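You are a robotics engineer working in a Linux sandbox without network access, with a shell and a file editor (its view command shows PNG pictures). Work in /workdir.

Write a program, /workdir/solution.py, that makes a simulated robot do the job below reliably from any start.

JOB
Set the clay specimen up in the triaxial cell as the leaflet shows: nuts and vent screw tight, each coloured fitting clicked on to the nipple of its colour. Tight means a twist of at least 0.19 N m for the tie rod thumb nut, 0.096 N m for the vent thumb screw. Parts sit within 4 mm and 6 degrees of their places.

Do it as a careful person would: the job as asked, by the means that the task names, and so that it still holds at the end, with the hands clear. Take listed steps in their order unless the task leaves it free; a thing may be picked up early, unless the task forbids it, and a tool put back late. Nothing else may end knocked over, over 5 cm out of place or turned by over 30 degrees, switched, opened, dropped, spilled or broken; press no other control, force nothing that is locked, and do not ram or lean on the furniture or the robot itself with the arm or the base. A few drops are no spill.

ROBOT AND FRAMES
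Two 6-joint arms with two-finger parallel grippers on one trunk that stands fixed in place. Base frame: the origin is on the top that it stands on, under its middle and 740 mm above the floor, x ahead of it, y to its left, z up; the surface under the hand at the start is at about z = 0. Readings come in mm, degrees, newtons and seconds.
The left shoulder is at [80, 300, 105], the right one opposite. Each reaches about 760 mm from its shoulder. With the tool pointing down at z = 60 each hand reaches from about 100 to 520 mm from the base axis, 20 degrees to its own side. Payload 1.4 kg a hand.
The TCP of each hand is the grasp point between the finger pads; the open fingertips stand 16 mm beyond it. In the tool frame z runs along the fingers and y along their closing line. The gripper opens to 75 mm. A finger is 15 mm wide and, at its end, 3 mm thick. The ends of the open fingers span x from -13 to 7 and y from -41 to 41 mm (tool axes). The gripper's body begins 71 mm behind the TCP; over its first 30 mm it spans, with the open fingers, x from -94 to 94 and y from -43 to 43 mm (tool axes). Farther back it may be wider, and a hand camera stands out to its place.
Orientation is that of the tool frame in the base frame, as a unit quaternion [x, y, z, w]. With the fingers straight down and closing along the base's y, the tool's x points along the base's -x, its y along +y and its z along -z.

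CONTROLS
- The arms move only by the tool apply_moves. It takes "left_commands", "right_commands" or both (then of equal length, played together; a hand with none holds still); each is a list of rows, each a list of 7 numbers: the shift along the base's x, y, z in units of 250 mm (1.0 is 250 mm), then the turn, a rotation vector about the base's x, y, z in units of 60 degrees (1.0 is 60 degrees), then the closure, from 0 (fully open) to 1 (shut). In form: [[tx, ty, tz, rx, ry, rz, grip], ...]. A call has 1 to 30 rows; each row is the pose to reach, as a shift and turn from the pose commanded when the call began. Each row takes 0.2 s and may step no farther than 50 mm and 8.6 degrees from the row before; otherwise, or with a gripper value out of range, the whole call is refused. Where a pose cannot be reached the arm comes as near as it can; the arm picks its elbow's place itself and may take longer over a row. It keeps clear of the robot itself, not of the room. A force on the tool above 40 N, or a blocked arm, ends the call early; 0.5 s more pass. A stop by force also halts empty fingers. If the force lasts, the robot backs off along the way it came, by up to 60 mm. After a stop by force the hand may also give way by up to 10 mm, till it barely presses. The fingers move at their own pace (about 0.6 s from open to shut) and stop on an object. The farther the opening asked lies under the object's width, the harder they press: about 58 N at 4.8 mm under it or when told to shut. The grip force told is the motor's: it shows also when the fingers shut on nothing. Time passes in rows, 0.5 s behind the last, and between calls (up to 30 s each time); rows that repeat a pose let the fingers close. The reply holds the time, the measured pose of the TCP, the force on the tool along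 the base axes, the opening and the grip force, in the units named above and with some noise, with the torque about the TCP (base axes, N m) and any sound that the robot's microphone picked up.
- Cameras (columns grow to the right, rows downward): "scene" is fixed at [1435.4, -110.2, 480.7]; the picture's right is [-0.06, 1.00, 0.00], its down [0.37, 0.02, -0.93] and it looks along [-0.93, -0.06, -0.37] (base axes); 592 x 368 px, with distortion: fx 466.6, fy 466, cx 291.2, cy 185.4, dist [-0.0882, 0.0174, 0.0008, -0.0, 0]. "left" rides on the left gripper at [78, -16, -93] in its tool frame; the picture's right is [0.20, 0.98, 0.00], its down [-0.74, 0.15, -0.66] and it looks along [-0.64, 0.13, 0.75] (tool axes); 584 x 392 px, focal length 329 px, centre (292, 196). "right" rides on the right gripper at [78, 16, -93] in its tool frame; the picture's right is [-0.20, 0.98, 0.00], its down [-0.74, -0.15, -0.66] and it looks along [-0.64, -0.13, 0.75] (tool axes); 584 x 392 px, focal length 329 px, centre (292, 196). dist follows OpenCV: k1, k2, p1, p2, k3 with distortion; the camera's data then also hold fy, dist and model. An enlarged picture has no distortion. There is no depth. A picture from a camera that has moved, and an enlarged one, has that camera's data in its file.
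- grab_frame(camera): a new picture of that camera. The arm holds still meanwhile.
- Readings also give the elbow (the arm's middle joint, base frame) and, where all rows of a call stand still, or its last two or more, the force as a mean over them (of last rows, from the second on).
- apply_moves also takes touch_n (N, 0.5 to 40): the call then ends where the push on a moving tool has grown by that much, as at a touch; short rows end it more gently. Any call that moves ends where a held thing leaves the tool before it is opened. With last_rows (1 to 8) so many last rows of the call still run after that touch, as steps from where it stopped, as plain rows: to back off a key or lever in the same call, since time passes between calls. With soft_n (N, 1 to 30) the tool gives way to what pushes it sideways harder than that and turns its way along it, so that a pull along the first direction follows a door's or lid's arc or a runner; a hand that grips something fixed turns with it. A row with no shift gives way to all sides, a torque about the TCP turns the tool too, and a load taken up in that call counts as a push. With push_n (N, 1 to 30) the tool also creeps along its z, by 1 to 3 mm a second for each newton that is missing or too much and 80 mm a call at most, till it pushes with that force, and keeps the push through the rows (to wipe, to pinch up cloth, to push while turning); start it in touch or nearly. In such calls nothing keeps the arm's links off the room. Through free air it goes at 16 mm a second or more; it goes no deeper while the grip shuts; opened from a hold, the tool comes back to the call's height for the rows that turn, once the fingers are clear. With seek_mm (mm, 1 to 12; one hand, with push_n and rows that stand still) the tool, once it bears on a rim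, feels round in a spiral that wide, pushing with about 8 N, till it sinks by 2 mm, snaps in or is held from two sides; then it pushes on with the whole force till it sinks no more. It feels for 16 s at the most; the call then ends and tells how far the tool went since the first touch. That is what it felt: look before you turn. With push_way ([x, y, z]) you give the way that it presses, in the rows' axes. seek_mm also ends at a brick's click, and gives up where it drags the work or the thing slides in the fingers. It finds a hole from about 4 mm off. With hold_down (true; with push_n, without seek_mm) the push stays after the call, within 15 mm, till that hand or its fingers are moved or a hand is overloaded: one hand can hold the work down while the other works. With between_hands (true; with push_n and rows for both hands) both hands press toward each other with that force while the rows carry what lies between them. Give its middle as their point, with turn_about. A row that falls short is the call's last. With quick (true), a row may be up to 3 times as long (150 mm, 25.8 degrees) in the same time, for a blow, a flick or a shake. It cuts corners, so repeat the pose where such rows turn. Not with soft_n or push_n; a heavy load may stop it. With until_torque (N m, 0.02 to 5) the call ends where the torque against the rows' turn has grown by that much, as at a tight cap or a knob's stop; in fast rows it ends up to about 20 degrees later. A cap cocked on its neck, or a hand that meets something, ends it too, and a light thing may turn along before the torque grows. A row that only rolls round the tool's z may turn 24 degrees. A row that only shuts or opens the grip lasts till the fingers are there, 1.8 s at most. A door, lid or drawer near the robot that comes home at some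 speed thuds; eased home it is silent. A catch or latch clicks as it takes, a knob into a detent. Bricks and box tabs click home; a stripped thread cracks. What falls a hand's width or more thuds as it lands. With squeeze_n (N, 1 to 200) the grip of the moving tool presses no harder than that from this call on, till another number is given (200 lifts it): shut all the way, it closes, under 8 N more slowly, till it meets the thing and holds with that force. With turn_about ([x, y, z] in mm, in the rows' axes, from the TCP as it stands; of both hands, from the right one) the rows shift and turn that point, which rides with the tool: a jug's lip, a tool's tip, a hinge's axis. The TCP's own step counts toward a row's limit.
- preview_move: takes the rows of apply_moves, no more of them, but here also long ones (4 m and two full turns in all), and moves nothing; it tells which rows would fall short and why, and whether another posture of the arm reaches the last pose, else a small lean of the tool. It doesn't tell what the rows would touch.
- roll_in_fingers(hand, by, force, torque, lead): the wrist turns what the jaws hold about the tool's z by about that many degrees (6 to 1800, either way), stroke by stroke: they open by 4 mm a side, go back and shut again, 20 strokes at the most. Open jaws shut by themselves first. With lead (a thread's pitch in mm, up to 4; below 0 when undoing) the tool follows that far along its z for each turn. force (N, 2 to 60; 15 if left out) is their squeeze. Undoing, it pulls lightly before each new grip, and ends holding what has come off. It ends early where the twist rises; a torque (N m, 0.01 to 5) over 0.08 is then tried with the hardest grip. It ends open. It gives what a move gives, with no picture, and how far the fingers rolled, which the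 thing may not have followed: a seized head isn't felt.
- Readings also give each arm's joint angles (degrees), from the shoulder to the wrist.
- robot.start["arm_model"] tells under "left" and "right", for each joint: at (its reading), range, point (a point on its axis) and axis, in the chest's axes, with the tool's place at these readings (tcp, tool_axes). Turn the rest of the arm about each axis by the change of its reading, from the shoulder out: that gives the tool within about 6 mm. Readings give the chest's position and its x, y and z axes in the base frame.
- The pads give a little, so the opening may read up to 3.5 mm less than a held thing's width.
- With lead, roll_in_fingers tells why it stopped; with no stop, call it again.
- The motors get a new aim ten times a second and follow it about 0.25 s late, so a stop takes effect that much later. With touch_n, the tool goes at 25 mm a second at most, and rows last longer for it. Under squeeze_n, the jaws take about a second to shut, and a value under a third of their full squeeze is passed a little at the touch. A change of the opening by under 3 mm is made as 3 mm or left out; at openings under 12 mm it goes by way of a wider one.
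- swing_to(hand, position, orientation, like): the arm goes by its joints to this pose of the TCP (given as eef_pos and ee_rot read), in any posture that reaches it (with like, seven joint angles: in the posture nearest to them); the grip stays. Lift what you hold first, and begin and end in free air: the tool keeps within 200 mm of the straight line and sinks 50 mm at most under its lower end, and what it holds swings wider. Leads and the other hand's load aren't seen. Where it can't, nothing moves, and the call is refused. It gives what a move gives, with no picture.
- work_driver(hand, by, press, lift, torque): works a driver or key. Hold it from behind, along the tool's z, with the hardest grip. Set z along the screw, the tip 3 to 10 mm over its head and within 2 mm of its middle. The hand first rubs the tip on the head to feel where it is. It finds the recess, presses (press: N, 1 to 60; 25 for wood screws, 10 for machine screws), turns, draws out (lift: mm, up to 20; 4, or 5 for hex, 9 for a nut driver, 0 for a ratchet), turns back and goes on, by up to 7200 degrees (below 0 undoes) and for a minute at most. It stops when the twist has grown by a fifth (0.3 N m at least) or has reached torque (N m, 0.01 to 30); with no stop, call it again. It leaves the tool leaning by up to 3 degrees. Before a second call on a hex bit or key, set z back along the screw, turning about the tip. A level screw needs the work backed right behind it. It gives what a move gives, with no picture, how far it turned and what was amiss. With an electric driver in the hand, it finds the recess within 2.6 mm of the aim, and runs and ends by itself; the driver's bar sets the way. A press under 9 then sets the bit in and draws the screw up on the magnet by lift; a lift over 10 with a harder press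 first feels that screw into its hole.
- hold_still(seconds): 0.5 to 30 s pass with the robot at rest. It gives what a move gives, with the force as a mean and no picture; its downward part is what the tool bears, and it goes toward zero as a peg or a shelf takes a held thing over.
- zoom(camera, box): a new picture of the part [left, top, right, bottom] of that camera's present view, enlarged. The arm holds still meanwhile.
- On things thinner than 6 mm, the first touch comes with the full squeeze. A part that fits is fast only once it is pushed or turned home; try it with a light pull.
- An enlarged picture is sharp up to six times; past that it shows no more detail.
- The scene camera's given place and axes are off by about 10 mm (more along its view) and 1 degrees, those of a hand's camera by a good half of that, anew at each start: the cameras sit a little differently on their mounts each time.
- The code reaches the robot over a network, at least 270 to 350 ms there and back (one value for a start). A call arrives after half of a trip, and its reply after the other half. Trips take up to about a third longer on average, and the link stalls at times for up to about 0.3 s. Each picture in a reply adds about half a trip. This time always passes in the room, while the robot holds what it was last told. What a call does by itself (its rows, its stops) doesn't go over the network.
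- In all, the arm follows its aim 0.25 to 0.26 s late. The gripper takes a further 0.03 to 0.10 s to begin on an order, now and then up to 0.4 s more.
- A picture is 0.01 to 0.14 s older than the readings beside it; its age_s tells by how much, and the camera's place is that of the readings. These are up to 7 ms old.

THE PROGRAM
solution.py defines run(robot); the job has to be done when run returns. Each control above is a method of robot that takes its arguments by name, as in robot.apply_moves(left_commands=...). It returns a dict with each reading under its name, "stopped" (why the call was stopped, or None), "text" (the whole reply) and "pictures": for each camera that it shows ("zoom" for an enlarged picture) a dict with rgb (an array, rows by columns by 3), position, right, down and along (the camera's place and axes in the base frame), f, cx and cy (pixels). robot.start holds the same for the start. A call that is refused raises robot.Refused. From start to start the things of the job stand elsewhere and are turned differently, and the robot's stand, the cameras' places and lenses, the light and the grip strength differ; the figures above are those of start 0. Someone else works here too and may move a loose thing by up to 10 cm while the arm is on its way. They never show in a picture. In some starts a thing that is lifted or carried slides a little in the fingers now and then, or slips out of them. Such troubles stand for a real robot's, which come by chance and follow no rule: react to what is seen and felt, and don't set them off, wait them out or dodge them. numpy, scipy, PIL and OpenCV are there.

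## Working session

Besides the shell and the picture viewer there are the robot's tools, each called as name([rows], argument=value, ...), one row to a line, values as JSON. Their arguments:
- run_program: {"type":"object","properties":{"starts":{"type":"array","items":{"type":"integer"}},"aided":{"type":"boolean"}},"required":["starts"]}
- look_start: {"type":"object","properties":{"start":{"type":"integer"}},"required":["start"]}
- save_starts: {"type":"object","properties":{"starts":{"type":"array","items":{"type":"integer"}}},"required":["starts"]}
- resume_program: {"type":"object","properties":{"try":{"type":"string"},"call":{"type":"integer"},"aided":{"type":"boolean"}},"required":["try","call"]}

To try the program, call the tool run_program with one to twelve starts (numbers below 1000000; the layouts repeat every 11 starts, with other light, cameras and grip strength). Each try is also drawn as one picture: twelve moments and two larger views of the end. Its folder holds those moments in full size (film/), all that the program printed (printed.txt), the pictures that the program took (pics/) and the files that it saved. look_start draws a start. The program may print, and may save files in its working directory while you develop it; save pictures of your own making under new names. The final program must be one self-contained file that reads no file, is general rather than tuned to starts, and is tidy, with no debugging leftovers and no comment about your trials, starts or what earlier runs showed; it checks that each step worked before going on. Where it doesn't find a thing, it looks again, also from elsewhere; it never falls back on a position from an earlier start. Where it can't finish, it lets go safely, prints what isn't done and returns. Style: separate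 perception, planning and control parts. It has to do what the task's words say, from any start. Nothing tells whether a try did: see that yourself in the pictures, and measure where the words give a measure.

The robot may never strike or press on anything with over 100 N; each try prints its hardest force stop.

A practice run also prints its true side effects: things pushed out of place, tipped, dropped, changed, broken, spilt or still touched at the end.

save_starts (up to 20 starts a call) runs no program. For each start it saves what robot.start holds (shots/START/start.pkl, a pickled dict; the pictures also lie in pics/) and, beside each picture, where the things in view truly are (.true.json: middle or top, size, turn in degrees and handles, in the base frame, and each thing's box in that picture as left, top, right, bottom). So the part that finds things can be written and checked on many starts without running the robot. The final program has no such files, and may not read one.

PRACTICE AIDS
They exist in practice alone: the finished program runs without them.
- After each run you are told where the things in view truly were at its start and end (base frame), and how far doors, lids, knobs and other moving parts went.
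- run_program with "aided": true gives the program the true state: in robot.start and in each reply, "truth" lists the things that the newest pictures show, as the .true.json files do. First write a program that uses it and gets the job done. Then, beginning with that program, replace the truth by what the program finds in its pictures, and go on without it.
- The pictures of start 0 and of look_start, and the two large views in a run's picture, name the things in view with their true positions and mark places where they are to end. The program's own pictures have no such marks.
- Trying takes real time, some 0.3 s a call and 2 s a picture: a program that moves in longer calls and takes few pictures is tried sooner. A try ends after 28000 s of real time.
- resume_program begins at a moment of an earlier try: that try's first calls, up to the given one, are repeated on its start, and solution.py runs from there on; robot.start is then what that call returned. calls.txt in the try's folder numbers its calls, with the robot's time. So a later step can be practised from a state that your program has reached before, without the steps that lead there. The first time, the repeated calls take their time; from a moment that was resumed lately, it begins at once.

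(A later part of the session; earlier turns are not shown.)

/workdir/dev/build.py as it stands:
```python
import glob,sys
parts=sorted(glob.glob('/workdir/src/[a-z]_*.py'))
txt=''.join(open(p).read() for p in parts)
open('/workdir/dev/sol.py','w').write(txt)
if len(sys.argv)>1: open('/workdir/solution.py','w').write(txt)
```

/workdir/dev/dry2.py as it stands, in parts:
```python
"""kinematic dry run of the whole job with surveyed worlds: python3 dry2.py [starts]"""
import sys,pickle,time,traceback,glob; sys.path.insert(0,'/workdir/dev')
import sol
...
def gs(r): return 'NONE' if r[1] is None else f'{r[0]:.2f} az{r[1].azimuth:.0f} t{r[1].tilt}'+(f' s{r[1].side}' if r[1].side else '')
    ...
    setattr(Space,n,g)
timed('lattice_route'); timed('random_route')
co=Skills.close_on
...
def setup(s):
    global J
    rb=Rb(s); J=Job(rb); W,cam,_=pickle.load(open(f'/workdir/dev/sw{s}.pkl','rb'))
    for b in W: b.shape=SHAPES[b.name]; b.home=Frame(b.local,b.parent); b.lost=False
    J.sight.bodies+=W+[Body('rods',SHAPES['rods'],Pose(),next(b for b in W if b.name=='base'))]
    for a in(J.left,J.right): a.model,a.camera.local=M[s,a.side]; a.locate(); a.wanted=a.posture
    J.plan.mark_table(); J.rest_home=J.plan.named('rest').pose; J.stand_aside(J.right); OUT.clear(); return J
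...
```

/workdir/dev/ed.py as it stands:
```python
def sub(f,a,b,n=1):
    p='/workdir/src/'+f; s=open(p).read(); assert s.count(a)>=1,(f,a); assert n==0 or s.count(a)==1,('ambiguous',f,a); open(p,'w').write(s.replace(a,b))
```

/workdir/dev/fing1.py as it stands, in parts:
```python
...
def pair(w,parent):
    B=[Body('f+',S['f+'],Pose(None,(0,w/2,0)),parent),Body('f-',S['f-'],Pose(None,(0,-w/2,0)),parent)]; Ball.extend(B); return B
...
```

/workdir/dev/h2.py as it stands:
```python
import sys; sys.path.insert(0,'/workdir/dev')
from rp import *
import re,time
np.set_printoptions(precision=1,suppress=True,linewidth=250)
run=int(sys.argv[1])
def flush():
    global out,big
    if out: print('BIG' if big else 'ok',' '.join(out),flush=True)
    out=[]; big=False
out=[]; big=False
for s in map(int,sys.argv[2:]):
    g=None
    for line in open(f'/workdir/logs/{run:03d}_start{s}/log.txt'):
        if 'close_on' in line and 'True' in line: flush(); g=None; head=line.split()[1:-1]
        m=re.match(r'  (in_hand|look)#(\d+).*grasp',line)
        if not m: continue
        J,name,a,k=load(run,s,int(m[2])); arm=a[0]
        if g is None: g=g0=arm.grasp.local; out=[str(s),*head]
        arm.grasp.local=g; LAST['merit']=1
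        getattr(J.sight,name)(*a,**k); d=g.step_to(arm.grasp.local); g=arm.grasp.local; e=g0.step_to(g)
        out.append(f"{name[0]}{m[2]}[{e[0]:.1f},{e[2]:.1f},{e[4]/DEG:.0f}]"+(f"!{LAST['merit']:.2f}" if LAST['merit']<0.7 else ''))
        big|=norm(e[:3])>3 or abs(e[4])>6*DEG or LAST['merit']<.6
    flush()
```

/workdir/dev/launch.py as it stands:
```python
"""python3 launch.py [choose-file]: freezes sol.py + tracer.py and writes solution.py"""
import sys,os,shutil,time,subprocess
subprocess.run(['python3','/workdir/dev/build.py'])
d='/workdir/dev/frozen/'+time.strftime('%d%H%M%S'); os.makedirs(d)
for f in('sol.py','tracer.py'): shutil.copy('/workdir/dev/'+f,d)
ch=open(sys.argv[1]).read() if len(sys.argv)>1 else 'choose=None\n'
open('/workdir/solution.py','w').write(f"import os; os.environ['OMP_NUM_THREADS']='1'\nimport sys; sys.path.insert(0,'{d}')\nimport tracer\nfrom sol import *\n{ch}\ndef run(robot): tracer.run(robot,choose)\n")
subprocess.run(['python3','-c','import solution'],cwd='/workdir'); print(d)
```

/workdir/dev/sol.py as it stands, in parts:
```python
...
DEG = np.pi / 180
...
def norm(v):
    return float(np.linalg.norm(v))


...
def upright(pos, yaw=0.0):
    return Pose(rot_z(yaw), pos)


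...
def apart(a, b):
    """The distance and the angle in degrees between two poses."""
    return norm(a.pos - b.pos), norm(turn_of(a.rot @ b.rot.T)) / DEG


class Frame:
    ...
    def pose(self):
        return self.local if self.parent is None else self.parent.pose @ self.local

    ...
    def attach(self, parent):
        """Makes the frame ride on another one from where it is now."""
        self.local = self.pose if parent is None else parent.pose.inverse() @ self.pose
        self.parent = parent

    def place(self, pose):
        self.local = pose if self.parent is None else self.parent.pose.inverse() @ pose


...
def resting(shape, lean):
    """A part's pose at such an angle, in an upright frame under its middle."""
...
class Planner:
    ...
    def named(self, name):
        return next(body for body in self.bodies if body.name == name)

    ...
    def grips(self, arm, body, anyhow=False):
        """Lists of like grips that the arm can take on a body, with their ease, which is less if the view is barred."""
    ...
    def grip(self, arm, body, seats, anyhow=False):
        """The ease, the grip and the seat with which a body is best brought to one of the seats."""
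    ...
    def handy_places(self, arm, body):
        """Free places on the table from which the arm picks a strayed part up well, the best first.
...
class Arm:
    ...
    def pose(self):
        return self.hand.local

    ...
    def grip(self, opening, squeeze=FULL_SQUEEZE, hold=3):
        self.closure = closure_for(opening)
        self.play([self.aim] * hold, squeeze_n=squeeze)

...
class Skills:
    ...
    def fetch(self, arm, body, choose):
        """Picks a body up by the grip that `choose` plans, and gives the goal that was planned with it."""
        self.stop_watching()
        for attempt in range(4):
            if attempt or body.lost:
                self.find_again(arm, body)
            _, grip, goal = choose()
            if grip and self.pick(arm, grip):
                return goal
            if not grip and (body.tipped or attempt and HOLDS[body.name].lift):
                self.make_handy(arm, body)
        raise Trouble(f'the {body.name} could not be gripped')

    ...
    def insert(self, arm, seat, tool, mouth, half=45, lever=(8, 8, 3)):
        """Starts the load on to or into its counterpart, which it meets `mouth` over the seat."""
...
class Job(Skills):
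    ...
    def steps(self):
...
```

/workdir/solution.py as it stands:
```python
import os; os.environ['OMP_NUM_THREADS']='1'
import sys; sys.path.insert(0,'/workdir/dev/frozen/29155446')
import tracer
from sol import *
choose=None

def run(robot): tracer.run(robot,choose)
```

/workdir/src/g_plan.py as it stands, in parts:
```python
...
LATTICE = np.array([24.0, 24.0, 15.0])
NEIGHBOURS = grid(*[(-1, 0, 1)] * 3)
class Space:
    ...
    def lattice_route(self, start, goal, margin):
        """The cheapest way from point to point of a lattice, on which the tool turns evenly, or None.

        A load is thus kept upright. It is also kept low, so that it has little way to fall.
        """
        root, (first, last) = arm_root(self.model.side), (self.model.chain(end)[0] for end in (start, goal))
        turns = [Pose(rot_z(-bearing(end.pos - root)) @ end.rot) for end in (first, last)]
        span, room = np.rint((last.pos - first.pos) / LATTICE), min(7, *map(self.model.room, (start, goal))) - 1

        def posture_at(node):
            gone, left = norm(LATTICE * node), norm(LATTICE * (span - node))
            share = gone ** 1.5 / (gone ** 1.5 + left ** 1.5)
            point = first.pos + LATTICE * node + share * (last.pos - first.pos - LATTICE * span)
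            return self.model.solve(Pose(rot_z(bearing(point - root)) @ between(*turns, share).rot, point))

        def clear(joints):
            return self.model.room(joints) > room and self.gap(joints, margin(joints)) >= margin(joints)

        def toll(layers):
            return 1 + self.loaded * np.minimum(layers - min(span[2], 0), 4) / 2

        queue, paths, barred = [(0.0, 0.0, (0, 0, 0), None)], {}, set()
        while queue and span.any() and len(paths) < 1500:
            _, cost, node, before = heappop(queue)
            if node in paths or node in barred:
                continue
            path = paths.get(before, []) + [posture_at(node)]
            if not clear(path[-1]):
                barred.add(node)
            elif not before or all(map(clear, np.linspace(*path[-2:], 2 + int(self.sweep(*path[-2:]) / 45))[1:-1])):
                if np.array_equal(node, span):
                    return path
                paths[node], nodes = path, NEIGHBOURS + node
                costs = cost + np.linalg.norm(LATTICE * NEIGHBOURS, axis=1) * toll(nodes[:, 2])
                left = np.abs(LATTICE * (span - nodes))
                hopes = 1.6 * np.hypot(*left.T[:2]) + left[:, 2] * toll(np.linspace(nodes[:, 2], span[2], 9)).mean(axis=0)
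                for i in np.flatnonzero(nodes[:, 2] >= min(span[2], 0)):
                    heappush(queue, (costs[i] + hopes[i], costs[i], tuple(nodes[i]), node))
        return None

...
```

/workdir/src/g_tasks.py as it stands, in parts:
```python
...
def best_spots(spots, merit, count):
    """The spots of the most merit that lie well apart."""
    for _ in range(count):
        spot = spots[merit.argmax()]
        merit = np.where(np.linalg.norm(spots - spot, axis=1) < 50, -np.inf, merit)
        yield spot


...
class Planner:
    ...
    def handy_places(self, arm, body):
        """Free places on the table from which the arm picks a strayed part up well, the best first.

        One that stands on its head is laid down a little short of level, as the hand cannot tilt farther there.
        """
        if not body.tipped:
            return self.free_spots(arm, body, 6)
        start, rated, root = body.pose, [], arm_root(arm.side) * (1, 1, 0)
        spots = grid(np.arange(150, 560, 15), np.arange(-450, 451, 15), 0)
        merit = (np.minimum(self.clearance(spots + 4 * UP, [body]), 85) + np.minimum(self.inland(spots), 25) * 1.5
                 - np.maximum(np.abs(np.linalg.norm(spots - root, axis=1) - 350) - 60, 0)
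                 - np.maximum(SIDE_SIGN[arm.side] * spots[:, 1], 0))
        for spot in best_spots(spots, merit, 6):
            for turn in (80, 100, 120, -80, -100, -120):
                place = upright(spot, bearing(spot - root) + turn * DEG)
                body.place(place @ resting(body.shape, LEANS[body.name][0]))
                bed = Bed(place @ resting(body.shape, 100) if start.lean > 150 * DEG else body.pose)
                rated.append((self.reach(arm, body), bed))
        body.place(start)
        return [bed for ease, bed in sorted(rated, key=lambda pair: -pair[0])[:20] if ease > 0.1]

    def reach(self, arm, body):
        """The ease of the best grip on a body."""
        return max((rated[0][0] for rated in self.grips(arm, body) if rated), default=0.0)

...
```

```bash
cd /workdir; export OMP_NUM_THREADS=1; sed -i 's/self.gap(joints, margin(joints)) >= margin(joints)/self.gap(joints, margin(joints) + 1) > margin(joints)/; s/min(7, \*map(self.model.room, (start, goal))) - 1/min(8, *map(self.model.room, (start, goal))) - 4/' src/g_plan.py; python3 dev/build.py; (timeout 570 python3 dev/dry2.py 11 12 13 14 15 16 > /tmp/o0 2>&1 & timeout 570 python3 dev/dry2.py 17 18 19 20 21 > /tmp/o1 2>&1; wait); cat /tmp/o0 /tmp/o1 | sed 's/EYE.*//; s/0\.[0-9]* az[-0-9]* t[0-9]* //g; s/arc([^)]*) //g' | cut -c1-150
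```

```text
== layout 0
  washer 2: 7s aside ->az18 <latL None 5s> <ranL 3 0s z44,215> 
  running nut 1 down: 1s <lat None 0s> <ran 4 0s> 
  starting nut 2: 7s aside ->az18 <latL None 5s> <ranL 4 0s z31,323> 
  running nut 2 down: 5s <lat None 4s> <ran 4 0s> 
  running nut 3 down: 5s <lat None 5s> <ran 4 0s> 
  tightening the nuts: 1s <lat None 0s> <ran 3 0s> 
  starting the vent screw: 5s aside ->az24 <latL None 5s> <ranL 3 0s z40,194> 
  tightening the vent screw: 0s <lat None 0s> <ran 3 0s> 
  cpu 72 sim 1391 calls 742
== layout 1
  the head: 9s NONE aside NONE @[ 555. -275.] ->az-73 <latL None 0s> <ranL 4 0s z23,44> <lat None 0s> <ran 4 0s> ->az21 
  running nut 1 down: 6s <lat None 5s> <ran 4 0s> 
  running nut 2 down: 5s <lat None 5s> <ran 3 0s> 
  running nut 3 down: 6s <lat None 5s> <ran 4 0s> 
  tightening the nuts: 2s <lat None 0s> <ran 3 0s> 
  tightening the vent screw: 0s <lat None 0s> <ran 3 0s> 
  cpu 78 sim 1401 calls 756
== layout 2
  washer 2: 6s aside ->az24 <latL 18 4s z44,45,76,106,136,167,198,229,230> 
  running nut 1 down: 7s <lat None 6s> <ran 4 0s> 
  starting nut 2: 7s aside ->az24 <latL None 6s> <ranL 3 0s z31,215> 
  running nut 2 down: 6s <lat None 5s> <ran 3 0s> 
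  running nut 3 down: 6s <lat None 5s> <ran 4 0s> 
  tightening the nuts: 2s <lat None 0s> <ran 3 0s> 
  starting the vent screw: 6s aside ->az30 <latL None 5s> <ranL 3 0s z41,194> 
  running the vent screw down: 6s <lat None 5s> <ran 3 0s> 
  tightening the vent screw: 0s <lat None 0s> <ran 3 0s> 
  cpu 90 sim 1341 calls 718
== layout 3
  running nut 1 down: 1s <lat None 0s> <ran 4 0s> 
  running nut 2 down: 5s <lat None 5s> <ran 3 0s> 
  running nut 3 down: 7s <lat None 6s> <ran 4 0s> 
  running the vent screw down: 6s <lat None 5s> <ran 3 0s> 
  tightening the vent screw: 0s <lat None 0s> <ran 3 0s> 
  cpu 73 sim 1347 calls 721
== layout 4
  the chamber: 6s s1 ->az48 <latL 21 4s z23,23,37,67,96,125,155,185,215,214,214> 
  washer 2: 6s aside ->az24 <latL 18 4s z44,45,61,91,121,152,183,214,230> 
  running nut 1 down: 1s <lat None 0s> <ran 4 0s> 
  running nut 2 down: 5s <lat None 5s> <ran 4 0s> 
  running nut 3 down: 6s <lat None 5s> <ran 4 0s> 
  tightening the nuts: 1s <lat None 0s> <ran 3 0s> 
  tightening the vent screw: 0s <lat None 0s> <ran 3 0s> 
  cpu 70 sim 1352 calls 721
== layout 5
  running nut 1 down: 1s <lat None 0s> <ran 4 0s> 
  running nut 2 down: 6s <lat None 5s> <ran 4 0s> 
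  running nut 3 down: 6s <lat None 5s> <ran 4 0s> 
  tightening the nuts: 2s <lat None 0s> <ran 3 0s> 
  running the vent screw down: 5s <lat None 5s> <ran 4 0s> 
  tightening the vent screw: 0s <lat None 0s> <ran 3 0s> 
  cpu 75 sim 1335 calls 719
== layout 6
  washer 2: 6s aside ->az18 <latL 18 4s z44,45,76,106,136,167,198,229,230> 
  running nut 1 down: 1s <lat None 0s> <ran 4 0s> 
  starting nut 2: 6s aside ->az18 <latL 20 5s z31,31,47,77,107,138,168,199,214,215> 
  running nut 2 down: 6s <lat None 5s> <ran 4 0s> 
  running nut 3 down: 6s <lat None 5s> <ran 4 0s> 
  starting the vent screw: 5s aside ->az24 <latL 22 4s z41,41,41,42,42,58,88,118,148,179,194> 
  running the vent screw down: 6s <lat None 5s> <ran 4 0s> 
  tightening the vent screw: 0s <lat None 0s> <ran 3 0s> 
  cpu 79 sim 1342 calls 720
== layout 7
  running nut 1 down: 6s <lat None 5s> <ran 4 0s> 
  running nut 2 down: 1s <lat None 0s> <ran 4 0s> 
  running nut 3 down: 5s <lat None 5s> <ran 4 0s> 
  tightening the nuts: 1s <lat None 0s> <ran 3 0s> 
  running the vent screw down: 6s <lat None 5s> <ran 3 1s> 
  tightening the vent screw: 0s <lat None 0s> <ran 3 0s> 
  cpu 71 sim 1369 calls 719
== layout 8
  washer 2: 6s aside ->az24 <latL None 5s> <ranL 3 0s z44,215> 
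  running nut 1 down: 6s <lat None 5s> <ran 3 0s> 
  starting nut 2: 6s aside ->az24 <latL None 5s> <ranL 3 0s z31,215> 
  running nut 3 down: 6s <lat None 5s> <ran 4 0s> 
  tightening the nuts: 1s <lat None 0s> <ran 3 0s> 
  running the vent screw down: 5s <lat None 5s> <ran 3 0s> 
  tightening the vent screw: 0s <lat None 0s> <ran 3 0s> 
  cpu 71 sim 1382 calls 748
== layout 9
  washer 2: 6s aside ->az24 <latL 19 4s z44,45,46,76,107,137,168,199,215,215> 
  running nut 1 down: 6s <lat None 5s> <ran 4 0s> 
  starting nut 2: 5s aside ->az24 <latL 20 4s z31,31,32,62,92,123,153,183,214,215> 
  running nut 2 down: 5s <lat None 5s> <ran 4 0s> 
  running nut 3 down: 6s <lat None 5s> <ran 4 0s> 
  tightening the nuts: 2s <lat None 0s> <ran 3 0s> 
  running the vent screw down: 6s <lat None 5s> <ran 3 0s> 
  tightening the vent screw: 0s <lat None 0s> <ran 3 0s> 
  cpu 79 sim 1330 calls 720
== layout 10
  washer 2: 6s aside ->az24 <latL 18 4s z44,45,60,91,121,151,183,214,230> 
  running nut 1 down: 6s <lat None 5s> <ran 4 0s> 
  starting nut 2: 5s aside ->az24 <latL 23 4s z31,31,32,32,33,63,93,123,154,184,200,215> 
  running nut 3 down: 1s <lat None 0s> <ran 4 0s> 
  tightening the nuts: 1s <lat None 0s> <ran 3 0s> 
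  running the vent screw down: 5s <lat None 5s> <ran 3 0s> 
  tightening the vent screw: 0s <lat None 0s> <ran 3 0s> 
  cpu 72 sim 1436 calls 772
```

```bash
cd /workdir; export OMP_NUM_THREADS=1; cat > /tmp/e7.py <<'E'
import sys; sys.path.insert(0,'/workdir/dev')
from ed import sub
sub('g_plan.py',"""                costs = cost + np.linalg.norm(LATTICE * NEIGHBOURS, axis=1) * toll(nodes[:, 2])
                left = np.abs(LATTICE * (span - nodes))
                hopes = 1.6 * np.hypot(*left.T[:2]) + left[:, 2] * toll(np.linspace(nodes[:, 2], span[2], 9)).mean(axis=0)
                for i in np.flatnonzero(nodes[:, 2] >= min(span[2], 0)):
                    heappush(queue, (costs[i] + hopes[i], costs[i], tuple(nodes[i]), node))
""","""                costs = cost + lengths(NEIGHBOURS).sum(axis=0) * toll(nodes[:, 2])
                for hope, cost, step in zip(costs + to_come(nodes), costs, nodes):
                    if step[2] >= min(span[2], 0):
                        heappush(queue, (hope, cost, tuple(step), node))
""")
sub('g_plan.py',"""        queue, paths, barred = [(0.0, 0.0, (0, 0, 0), None)], {}, set()
        while queue and span.any() and len(paths) < 1500:""","""        def lengths(steps):
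            return np.array([np.hypot(*(LATTICE * steps).T[:2]), np.abs(LATTICE[2] * steps[:, 2])])

        def to_come(nodes):
            level, upright_way = lengths(span - nodes)
            climb = upright_way * toll(np.linspace(nodes[:, 2], span[2], 9)).mean(axis=0)
            return 1.6 * level + 0.8 * (toll(span[2]) - 1) * np.minimum(level, 170) + 1.1 * climb

        queue, paths, barred = [(0.0, 0.0, (0, 0, 0), None)], {}, set()
        while queue and norm(LATTICE * span) > 2 * apart(*turns)[1] and len(paths) < 1500:""")
E
python3 /tmp/e7.py; python3 dev/build.py; (timeout 570 python3 dev/dry2.py 11 12 13 14 15 16 > /tmp/o0 2>&1 & timeout 570 python3 dev/dry2.py 17 18 19 20 21 > /tmp/o1 2>&1; wait); cat /tmp/o0 /tmp/o1 | sed 's/EYE.*//; s/0\.[0-9]* az[-0-9]* t[0-9]* //g; s/arc([^)]*) //g; s/<lat None 0s> <ran . 0s>//g' | grep -E '<|==|cpu|!!!' | cut -c1-150;  python3 dev/dry2.py -v 11 | grep -o '<latL.*>'
```

```text
== layout 0
  cpu 37 sim 1392 calls 742
== layout 1
  the head: 6s NONE aside NONE @[ 555. -275.] ->az-73 <latL None 0s> <ranL 4 0s z23,44>  ->az21 
  cpu 42 sim 1403 calls 756
== layout 2
  cpu 40 sim 1343 calls 718
== layout 3
  cpu 33 sim 1351 calls 721
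== layout 4
  cpu 36 sim 1355 calls 721
== layout 5
  cpu 37 sim 1339 calls 719
== layout 6
  cpu 43 sim 1347 calls 720
== layout 7
  running the vent screw down: 1s <lat None 0s> <ran 3 1s> 
  cpu 36 sim 1373 calls 719
== layout 8
  cpu 29 sim 1385 calls 748
== layout 9
  cpu 34 sim 1333 calls 720
== layout 10
  cpu 40 sim 1439 calls 772
<latL 14 0s z23,24,39,55,57,59,59>
<latL 8 0s z23,25,42,59>
<latL 10 0s z23,24,27,43,59>
<latL 20 0s z23,38,38,38,38,39,39,39,39,24>
<latL 24 0s z23,23,38,38,38,38,38,39,39,39,24,24>
<latL 19 0s z39,39,41,42,43,44,45,45,46,46>
<latL 18 1s z39,39,38,37,36,36,35,50,64>
<latL 12 0s z23,23,39,41,41,57>
<latL 26 1s z39,39,40,40,41,41,42,42,42,57,58,88,118>
<latL 8 0s z45,61,93,126>
<latL 21 0s z23,23,37,67,96,126,156,185,215,214,214>
<latL 23 0s z23,23,22,37,67,96,126,156,186,216,215,215>
<latL 23 0s z44,45,46,47,47,48,78,109,139,169,200,215>
<latL 21 1s z44,45,45,76,106,136,167,197,213,230,215>
<latL 21 0s z44,45,46,47,47,78,108,139,169,200,215>
<latL 21 0s z31,46,47,48,48,78,109,139,169,200,215>
<latL 22 0s z31,31,47,77,107,137,168,198,214,214,215>
<latL 23 0s z31,31,32,32,33,48,78,109,139,170,200,215>
<latL 24 1s z40,41,41,42,42,42,73,103,133,163,179,194>
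<latL 24 0s z58,57,56,55,55,54,83,113,142,172,202,216>
```

```bash
cd /workdir; cat dev/dry3.py
```

```text
"""dry run with parts dropped at every step"""
import sys; sys.path.insert(0,'/workdir/dev')
import dry2
from dry2 import *
def fa(s,a,b): b.lost=False
Skills.find_again=fa
seed=int(next((x[2:] for x in sys.argv if x.startswith('-s')),0))
pk=Skills.pick; S={}
def pick(s,arm,grip):
    r=pk(s,arm,grip); b=grip.body
    if r and S['on'] and b.name not in('rest','head','chamber'):
        S['on']=False; arm.part_with(None); others=[o for o in s.sight.bodies if o is not b]
        while 1:
            lean=rng.choice([*LEANS.get(b.name,(0,)),LEANS.get(b.name,(0,))[0]]); se=Search([],[b],others,lean)
            p=se.grounded(np.r_[arm.pose.pos[:2]+rng.normal(0,45,2),0,0][None])[0]
            b.place(upright(p[:3],rng.uniform(0,7))@se.rest)
            sk=b.pose(b.shape.skin)
            if s.plan.clearance(sk,[b]).min()>-1.5 and s.plan.inland(p)>-30: break
        gaps={o:o.shape.gap(o.pose.inverse()([b.footprint]),12) for o in others if o.name in FLAT_TOP}
        b.attach(min(gaps,key=gaps.get) if p[2]>3 else None); b.lost=True
        OUT.clear(); OUT.append(f'DROP {lean} {p[:3].round()} h{bearing(b.pose.axis)/DEG:.0f}'); arm.opening=0
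        raise Trouble('slip')
    return r
Skills.pick=pick
wrap_(Skills,'make_handy',lambda s,a,r:OUT.append('HANDY'))
wrap_(Skills,'put_back',lambda s,a,r:OUT.append('BACK'))
for s in [int(x) for x in sys.argv[1:] if x[0]!='-']:
    J=setup(s); rng=np.random.default_rng(s+100*seed); print('== layout',s%11)
    for name,step,*args in J.steps()[1:]:
        if any(w in name for w in('running','tighten')): continue
        t=time.process_time(); OUT.clear(); err=''; S['on']=True
        def f(*a):
            try: step(*a)
            except Exception as e:
                if str(e)!='slip': OUT.append('!'+str(e)); 
                if not isinstance(e,Trouble): traceback.print_exc()
                raise
        state={b:(b.local,b.parent) for b in J.sight.bodies}
        try: J.carry_out(f,*args)
        except Exception as e: err='FAILED'
        if V or err or any(o[0]=='!' for o in OUT): print(f"  {name[-14:]}: {time.process_time()-t:.0f}s"," ".join(OUT)[:170],err,flush=True)
        if err:
            for b,(l,p) in state.items(): b.local,b.parent,b.lost=l,p,False
            J.left.load=J.right.load=None; S['on']=False; J.carry_out(step,*args)
```

```bash
cd /workdir; export OMP_NUM_THREADS=1; sed -i 's/J.steps()\[1:\]/J.steps()[4:]/; s/^        if err:$/        if err:\n          try:/; s/^            J.left.load=J.right.load=None; S\[.on.\]=False; J.carry_out(step,\*args)/            J.left.load=J.right.load=None; S["on"]=False; J.carry_out(step,*args)\n          except Exception: break/' dev/dry3.py; sed -i "s/^timed('lattice_route'); timed('random_route')/if __name__=='__main__': timed('lattice_route'); timed('random_route')/" dev/dry2.py; (timeout 570 python3 dev/dry3.py 11 12 13 14 15 16 > /tmp/o0 2>&1 & timeout 570 python3 dev/dry3.py 17 18 19 20 21 > /tmp/o1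 2>&1; wait); cat /tmp/o0 /tmp/o1 | sed 's/0\.[0-9]* az[-0-9]* t[0-9]* /g /g; s/NONE/N/g; s/could not be gripped/ng/g'| cut -c1-170
```

```text
== layout 0
  specimen aside: 8s DROP 90 [ 568. -179.    0.] h33 N N g @[ 311. -216.] ->az107 HANDY 0.28 az107 t-32.0 @[255. 160.] ->az-6 !there is no free way for the right arm ->az
  the lower disc: 6s DROP 0 [ 588. -236.    0.] h0 N N N N aside HANDY N N N aside HANDY N N N aside HANDY !the disc ng g N 0.72 
  the upper disc: 12s N N N N aside HANDY N N N aside HANDY N N N aside HANDY !the disc ng N N N N aside HANDY N N N aside  FAILED
== layout 1
  ding pad aside: 12s DROP 90 [ 644. -126.    8.] h26 N N N aside HANDY N N N aside HANDY N N N aside HANDY N N N aside HANDY !the pad ng  FAILED
  the lower disc: 8s DROP 0 [ 607. -214.    0.] h0 N N N N aside HANDY N N N aside HANDY N N N aside HANDY !the disc ng g N 0.73  
  the upper disc: 10s N N N N aside HANDY N N N aside HANDY N N N aside HANDY !the disc ng N N N N aside HANDY N N N aside  FAILED
== layout 2
  the lower disc: 7s DROP 0 [ 637. -227.    0.] h0 N N N N aside HANDY N N N aside HANDY N N N aside HANDY !the disc ng g N 0.64  
  the specimen: 13s DROP 90 [698. -55.   0.] h-64 N N N aside HANDY N N N aside HANDY N N N aside HANDY N N N aside HANDY !the specimen could not be gripp FAILED
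  the upper disc: 10s N N N N aside HANDY N N N aside HANDY N N N aside HANDY !the disc ng N N N N aside HANDY N N N aside  FAILED
== layout 3
== layout 4
  ding pad aside: 11s DROP 180 [ 725. -125.    0.] h18 N N N aside HANDY N N N aside HANDY N N N aside HANDY N N N aside HANDY !the pad ng FAILED
  the specimen: 13s DROP 90 [593.  -8.   0.] h16 N N N aside HANDY N N N aside HANDY N N N aside HANDY N N N aside HANDY !the specimen could not be grippe FAILED
  starting nut 1: 5s DROP 180 [304.  34.   8.] h-69 N N N aside HANDY N N N aside HANDY N N N aside HANDY N N N aside HANDY !the nut ng N 
  starting nut 3: 21s aside N N N aside HANDY N N N aside HANDY N N N aside HANDY N N N aside HANDY !the nut ng N N N aside HANDY FAILED
== layout 5
  the specimen: 12s DROP 90 [521.  44.   0.] h-67 N N N aside HANDY N N N aside HANDY N N N aside HANDY N N N aside HANDY !the specimen could not be gripp FAILED
  the upper disc: 5s DROP 0 [ 735. -275.    0.] h0 N N N N aside HANDY N N N aside HANDY N N N aside HANDY !the disc ng N N N N asi FAILED
  starting nut 3: 16s DROP 180 [157.  26.   8.] h141 N N N aside HANDY N N N aside HANDY N N N aside HANDY N N N aside HANDY !the nut ng N FAILED
== layout 6
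  ding pad aside: 10s DROP 180 [635. -64.   0.] h3 N N N aside HANDY N N N aside HANDY N N N aside HANDY N N N aside HANDY !the pad ng NON FAILED
  he loading pad: 19s DROP 180 [ 326. -114.   22.] h49 N N N aside HANDY N N N aside HANDY N N N aside HANDY N N N aside HANDY !the pad ng FAILED
== layout 7
  ding pad aside: 13s DROP 90 [ 705. -215.    8.] h-7 N N N aside HANDY N N N aside HANDY N N N aside HANDY N N N aside HANDY !the pad ng  FAILED
  the lower disc: 7s DROP 0 [ 598. -196.    0.] h0 N N N N aside HANDY N N N aside HANDY N N N aside HANDY !the disc ng g N 0.63  
  the upper disc: 10s N N N N aside HANDY N N N aside HANDY N N N aside HANDY !the disc ng N N N N aside HANDY N N N aside  FAILED
== layout 8
  ding pad aside: 16s DROP 90 [ 706. -188.    8.] h-48 N N N aside HANDY N N N aside HANDY N N N aside HANDY N N N aside HANDY !the pad ng FAILED
  the upper disc: 5s DROP 0 [ 716. -340.    0.] h0 N N N N aside HANDY N N N aside HANDY N N N aside HANDY !the disc ng N N N N asi FAILED
== layout 9
  the ram: 3s DROP 86.2 [ 33. 175.   0.] h62 N N g s1 @[ 497. -195.] !there is no free way for the right arm N N g s1 @[ 497. -195.] !there is no fr FAILED
== layout 10
  ding pad aside: 12s DROP 86.2 [ 77. 180.   0.] h177 N N N aside HANDY N N N aside HANDY N N N aside HANDY N N N aside HANDY !the ram ng  FAILED
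  the specimen: 12s DROP 90 [676. -74.   0.] h-117 N N N aside HANDY N N N aside HANDY N N N aside HANDY N N N aside HANDY !the specimen could not be grip FAILED
  he loading pad: 14s DROP 180 [251. -83.   0.] h-139 N N N aside HANDY N N N aside HANDY N N N aside HANDY N N N aside HANDY !the pad ng  FAILED
  disc rest back: 11s N N N N !the rest ng N N N N !the rest ng N N N N !the rest ng N N N NO FAILED
```

```bash
cd /workdir; export OMP_NUM_THREADS=1; cat > /tmp/d6.py <<'E'
import sys; sys.path.insert(0,'/workdir/dev')
from dry2 import *
for s,x,y,h in((15,593,-8,16),(16,521,44,-67),(21,537,94,60),(21,676,-74,-117)):
    J=setup(s)
    for NAME,*step in J.steps()[7:11]: step[0](*step[1:])
    b=J.plan.named('specimen'); b.attach(None); b.place(upright((x,y,0),h*DEG)@resting(b.shape,90))
    print(s%11,[(o.name,o.pose.pos[:2].round()) for o in J.sight.bodies if o.name in('chamber','base','rest')])
    P=J.plan.handy_places(J.right,b); print(len(P),{tuple(p.pose.pos[:2].round(-1)) for p in P[:6]})
    for a in J.plan.arms:
        print(a.side,[f'{r[0][0]:.2f}/{r[0][1].tilt}/{r[0][1].askew:.0f}/{r[0][1].side}' for r in J.plan.grips(a,b,True) if r], gs(J.plan.grip(a,b,P,True)))
E
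python3 /tmp/d6.py | sed 's/np.float64//g; s/array//g'
```

```text
4 [('base', ([ 415., -122.])), ('rest', ([ 664., -213.])), ('chamber', ([210., 220.]))]
4 {((290.0), (-110.0)), ((290.0), (-130.0)), ((530.0), (-250.0)), ((260.0), (-60.0))}
left [] NONE
right ['0.34/42/17/0', '0.15/42/34/0'] NONE
5 [('base', ([ 398., -152.])), ('rest', ([ 624., -225.])), ('chamber', ([315., 175.]))]
5 {((470.0), (-230.0)), ((510.0), (-410.0)), ((480.0), (-240.0)), ((500.0), (-410.0)), ((450.0), (-410.0))}
left ['0.79/30/0/0', '0.70/15/-17/1', '0.72/30/17/0', '0.61/42/-17/1', '0.24/0/-34/1', '0.48/15/-34/1', '0.35/-15/-34/-1', '0.57/30/34/0', '0.40/-30/-34/-1', '0.40/42/-34/1'] NONE
right ['0.04/-15/-17/1', '0.52/30/-17/-1', '0.38/30/-34/-1'] 0.50 az96 t30 s-1
10 [('base', ([ 390., -117.])), ('rest', ([ 581., -250.])), ('chamber', ([345., 130.]))]
1 {((280.0), (-120.0))}
left ['0.45/0/-17/-1', '0.67/15/-17/-1', '0.13/-15/17/-1', '0.33/30/-17/-1', '0.12/-30/17/-1', '0.14/42/-17/-1', '0.52/15/-34/-1', '0.49/30/-34/-1', '0.25/42/-34/-1'] 0.09 az223 t0 s1
right [] NONE
10 [('base', ([ 390., -117.])), ('rest', ([ 581., -250.])), ('chamber', ([345., 130.]))]
1 {((280.0), (-120.0))}
left [] NONE
right [] NONE
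```

```bash
cd /workdir; export OMP_NUM_THREADS=1; cat > /tmp/e8.py <<'E'
import sys; sys.path.insert(0,'/workdir/dev')
from ed import sub
sub('g_tasks.py',"""        One that stands on its head is laid down a little short of level, as the hand cannot tilt farther there.
""","""        Those where it can only be gripped from above, to be turned, come last. One that stands on its
        head is laid down a little short of level, as the hand cannot tilt farther there.
""")
sub('g_tasks.py',"""        for spot in best_spots(spots, merit, 6):
            for turn in (80, 100, 120, -80, -100, -120):
""","""        for spot in best_spots(spots, merit, 10):
            for turn in range(-170, 180, 20):
""")
sub('g_tasks.py',"""                rated.append((self.reach(arm, body), bed))
        body.place(start)
        return [bed for ease, bed in sorted(rated, key=lambda pair: -pair[0])[:20] if ease > 0.1]
""","""                from_above = next(self.grips(arm, body, True)) if turn % 40 == 10 else []
                rated.append((self.reach(arm, body) + 0.05 * sum(ease for ease, _ in from_above[:1]), bed))
        body.place(start)
        return [bed for ease, bed in sorted(rated, key=lambda pair: -pair[0])[:60] if ease > 0.02]
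""")
E
python3 /tmp/e8.py; python3 dev/build.py; time python3 /tmp/d6.py | sed 's/np.float64//g; s/array//g; s/\[.*\]//' | cut -c1-100
```

```text
4 
46 {((170.0), (-70.0)), ((290.0), (-120.0)), ((230.0), (-100.0)), ((500.0), (-400.0)), ((290.0), (-1
left  NONE
right  0.13 az33 t42
5 
47 {((520.0), (-260.0)), ((130.0), (0.0)), ((120.0), (-10.0)), ((480.0), (-230.0)), ((500.0), (-410.
left  0.49 az-84 t15 s1
right  0.50 az96 t30 s-1
10 
23 {((330.0), (-70.0)), ((300.0), (-290.0)), ((310.0), (-280.0)), ((380.0), (-20.0)), ((290.0), (-90
left  0.28 az43 t15 s-1
right  NONE
10 
23 {((330.0), (-70.0)), ((300.0), (-290.0)), ((310.0), (-280.0)), ((380.0), (-20.0)), ((290.0), (-90
left  NONE
right  NONE
real	0m53.770s
user	0m53.621s
sys	0m0.122s
```

```bash
cd /workdir; export OMP_NUM_THREADS=1; (timeout 570 python3 dev/sv2.py 0 2 > /tmp/o0 2>&1 & timeout 570 python3 dev/sv2.py 1 2 > /tmp/o1 2>&1; wait); cat /tmp/o0 /tmp/o1 | grep -E '[a-z]{3}' | cut -c1-150; cat /tmp/o0 /tmp/o1 | wc -l; python3 dev/h2.py 65 360 2>&1 | grep -i red | head -8 | cut -c1-200
```

```text
110 16s [-1. -1.]  chamber:0.56 
119 30s [-4. -0.]  base:0.54 
223 14s [-2.  3.]  red:0.55 
330 30s [-2. -3.]  chamber:0.58 
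336 20s [-2. -0.]  yellow:0.56 
340 14s [-2.  2.] ['red'] red:0.42 
348 19s [-3.  1.]  yellow:0.56 
352 17s [-3.  3.]  chamber:0.58 
354 12s [-1.  9.]   OFF ram [ 0. -9.]
358 18s [-2. -1.] ['red'] yellow:0.57 red:0.13 OFF red [ 330. -235.]
221 21s [-2.  2.] ['chamber'] chamber:0.46 
333 13s [-1.  2.]  red:0.52 
337 19s [-2.  1.]  head:0.55 yellow:0.55 
339 15s [-3. -1.]  leaflet:0.53 
347 15s [-1.  1.]  yellow:0.55 
353 21s [-3.  3.]  leaflet:0.56 
359 17s [-3.  4.]  yellow:0.48 
43
BIG 360 red az-30 t40 i3[1.2,-24.5,-0] i4[-0.6,-24.4,3] l5[-3.7,-23.9,9] i6[-4.7,-25.4,19] l7[-4.7,-25.4,19]!0.36 i8[-5.1,-26.5,22]
ok 360 red az-22 t15 i12[0.2,1.0,1] i13[-0.1,0.7,2]
ok 360 red az64 t-32.21310382907694 i16[-0.6,-0.3,1] i17[-1.5,-0.5,1] l18[-1.3,-0.3,-0]
```

```bash
cd /workdir; python3 dev/launch.py
```

```text
/workdir/dev/frozen/29185229
```

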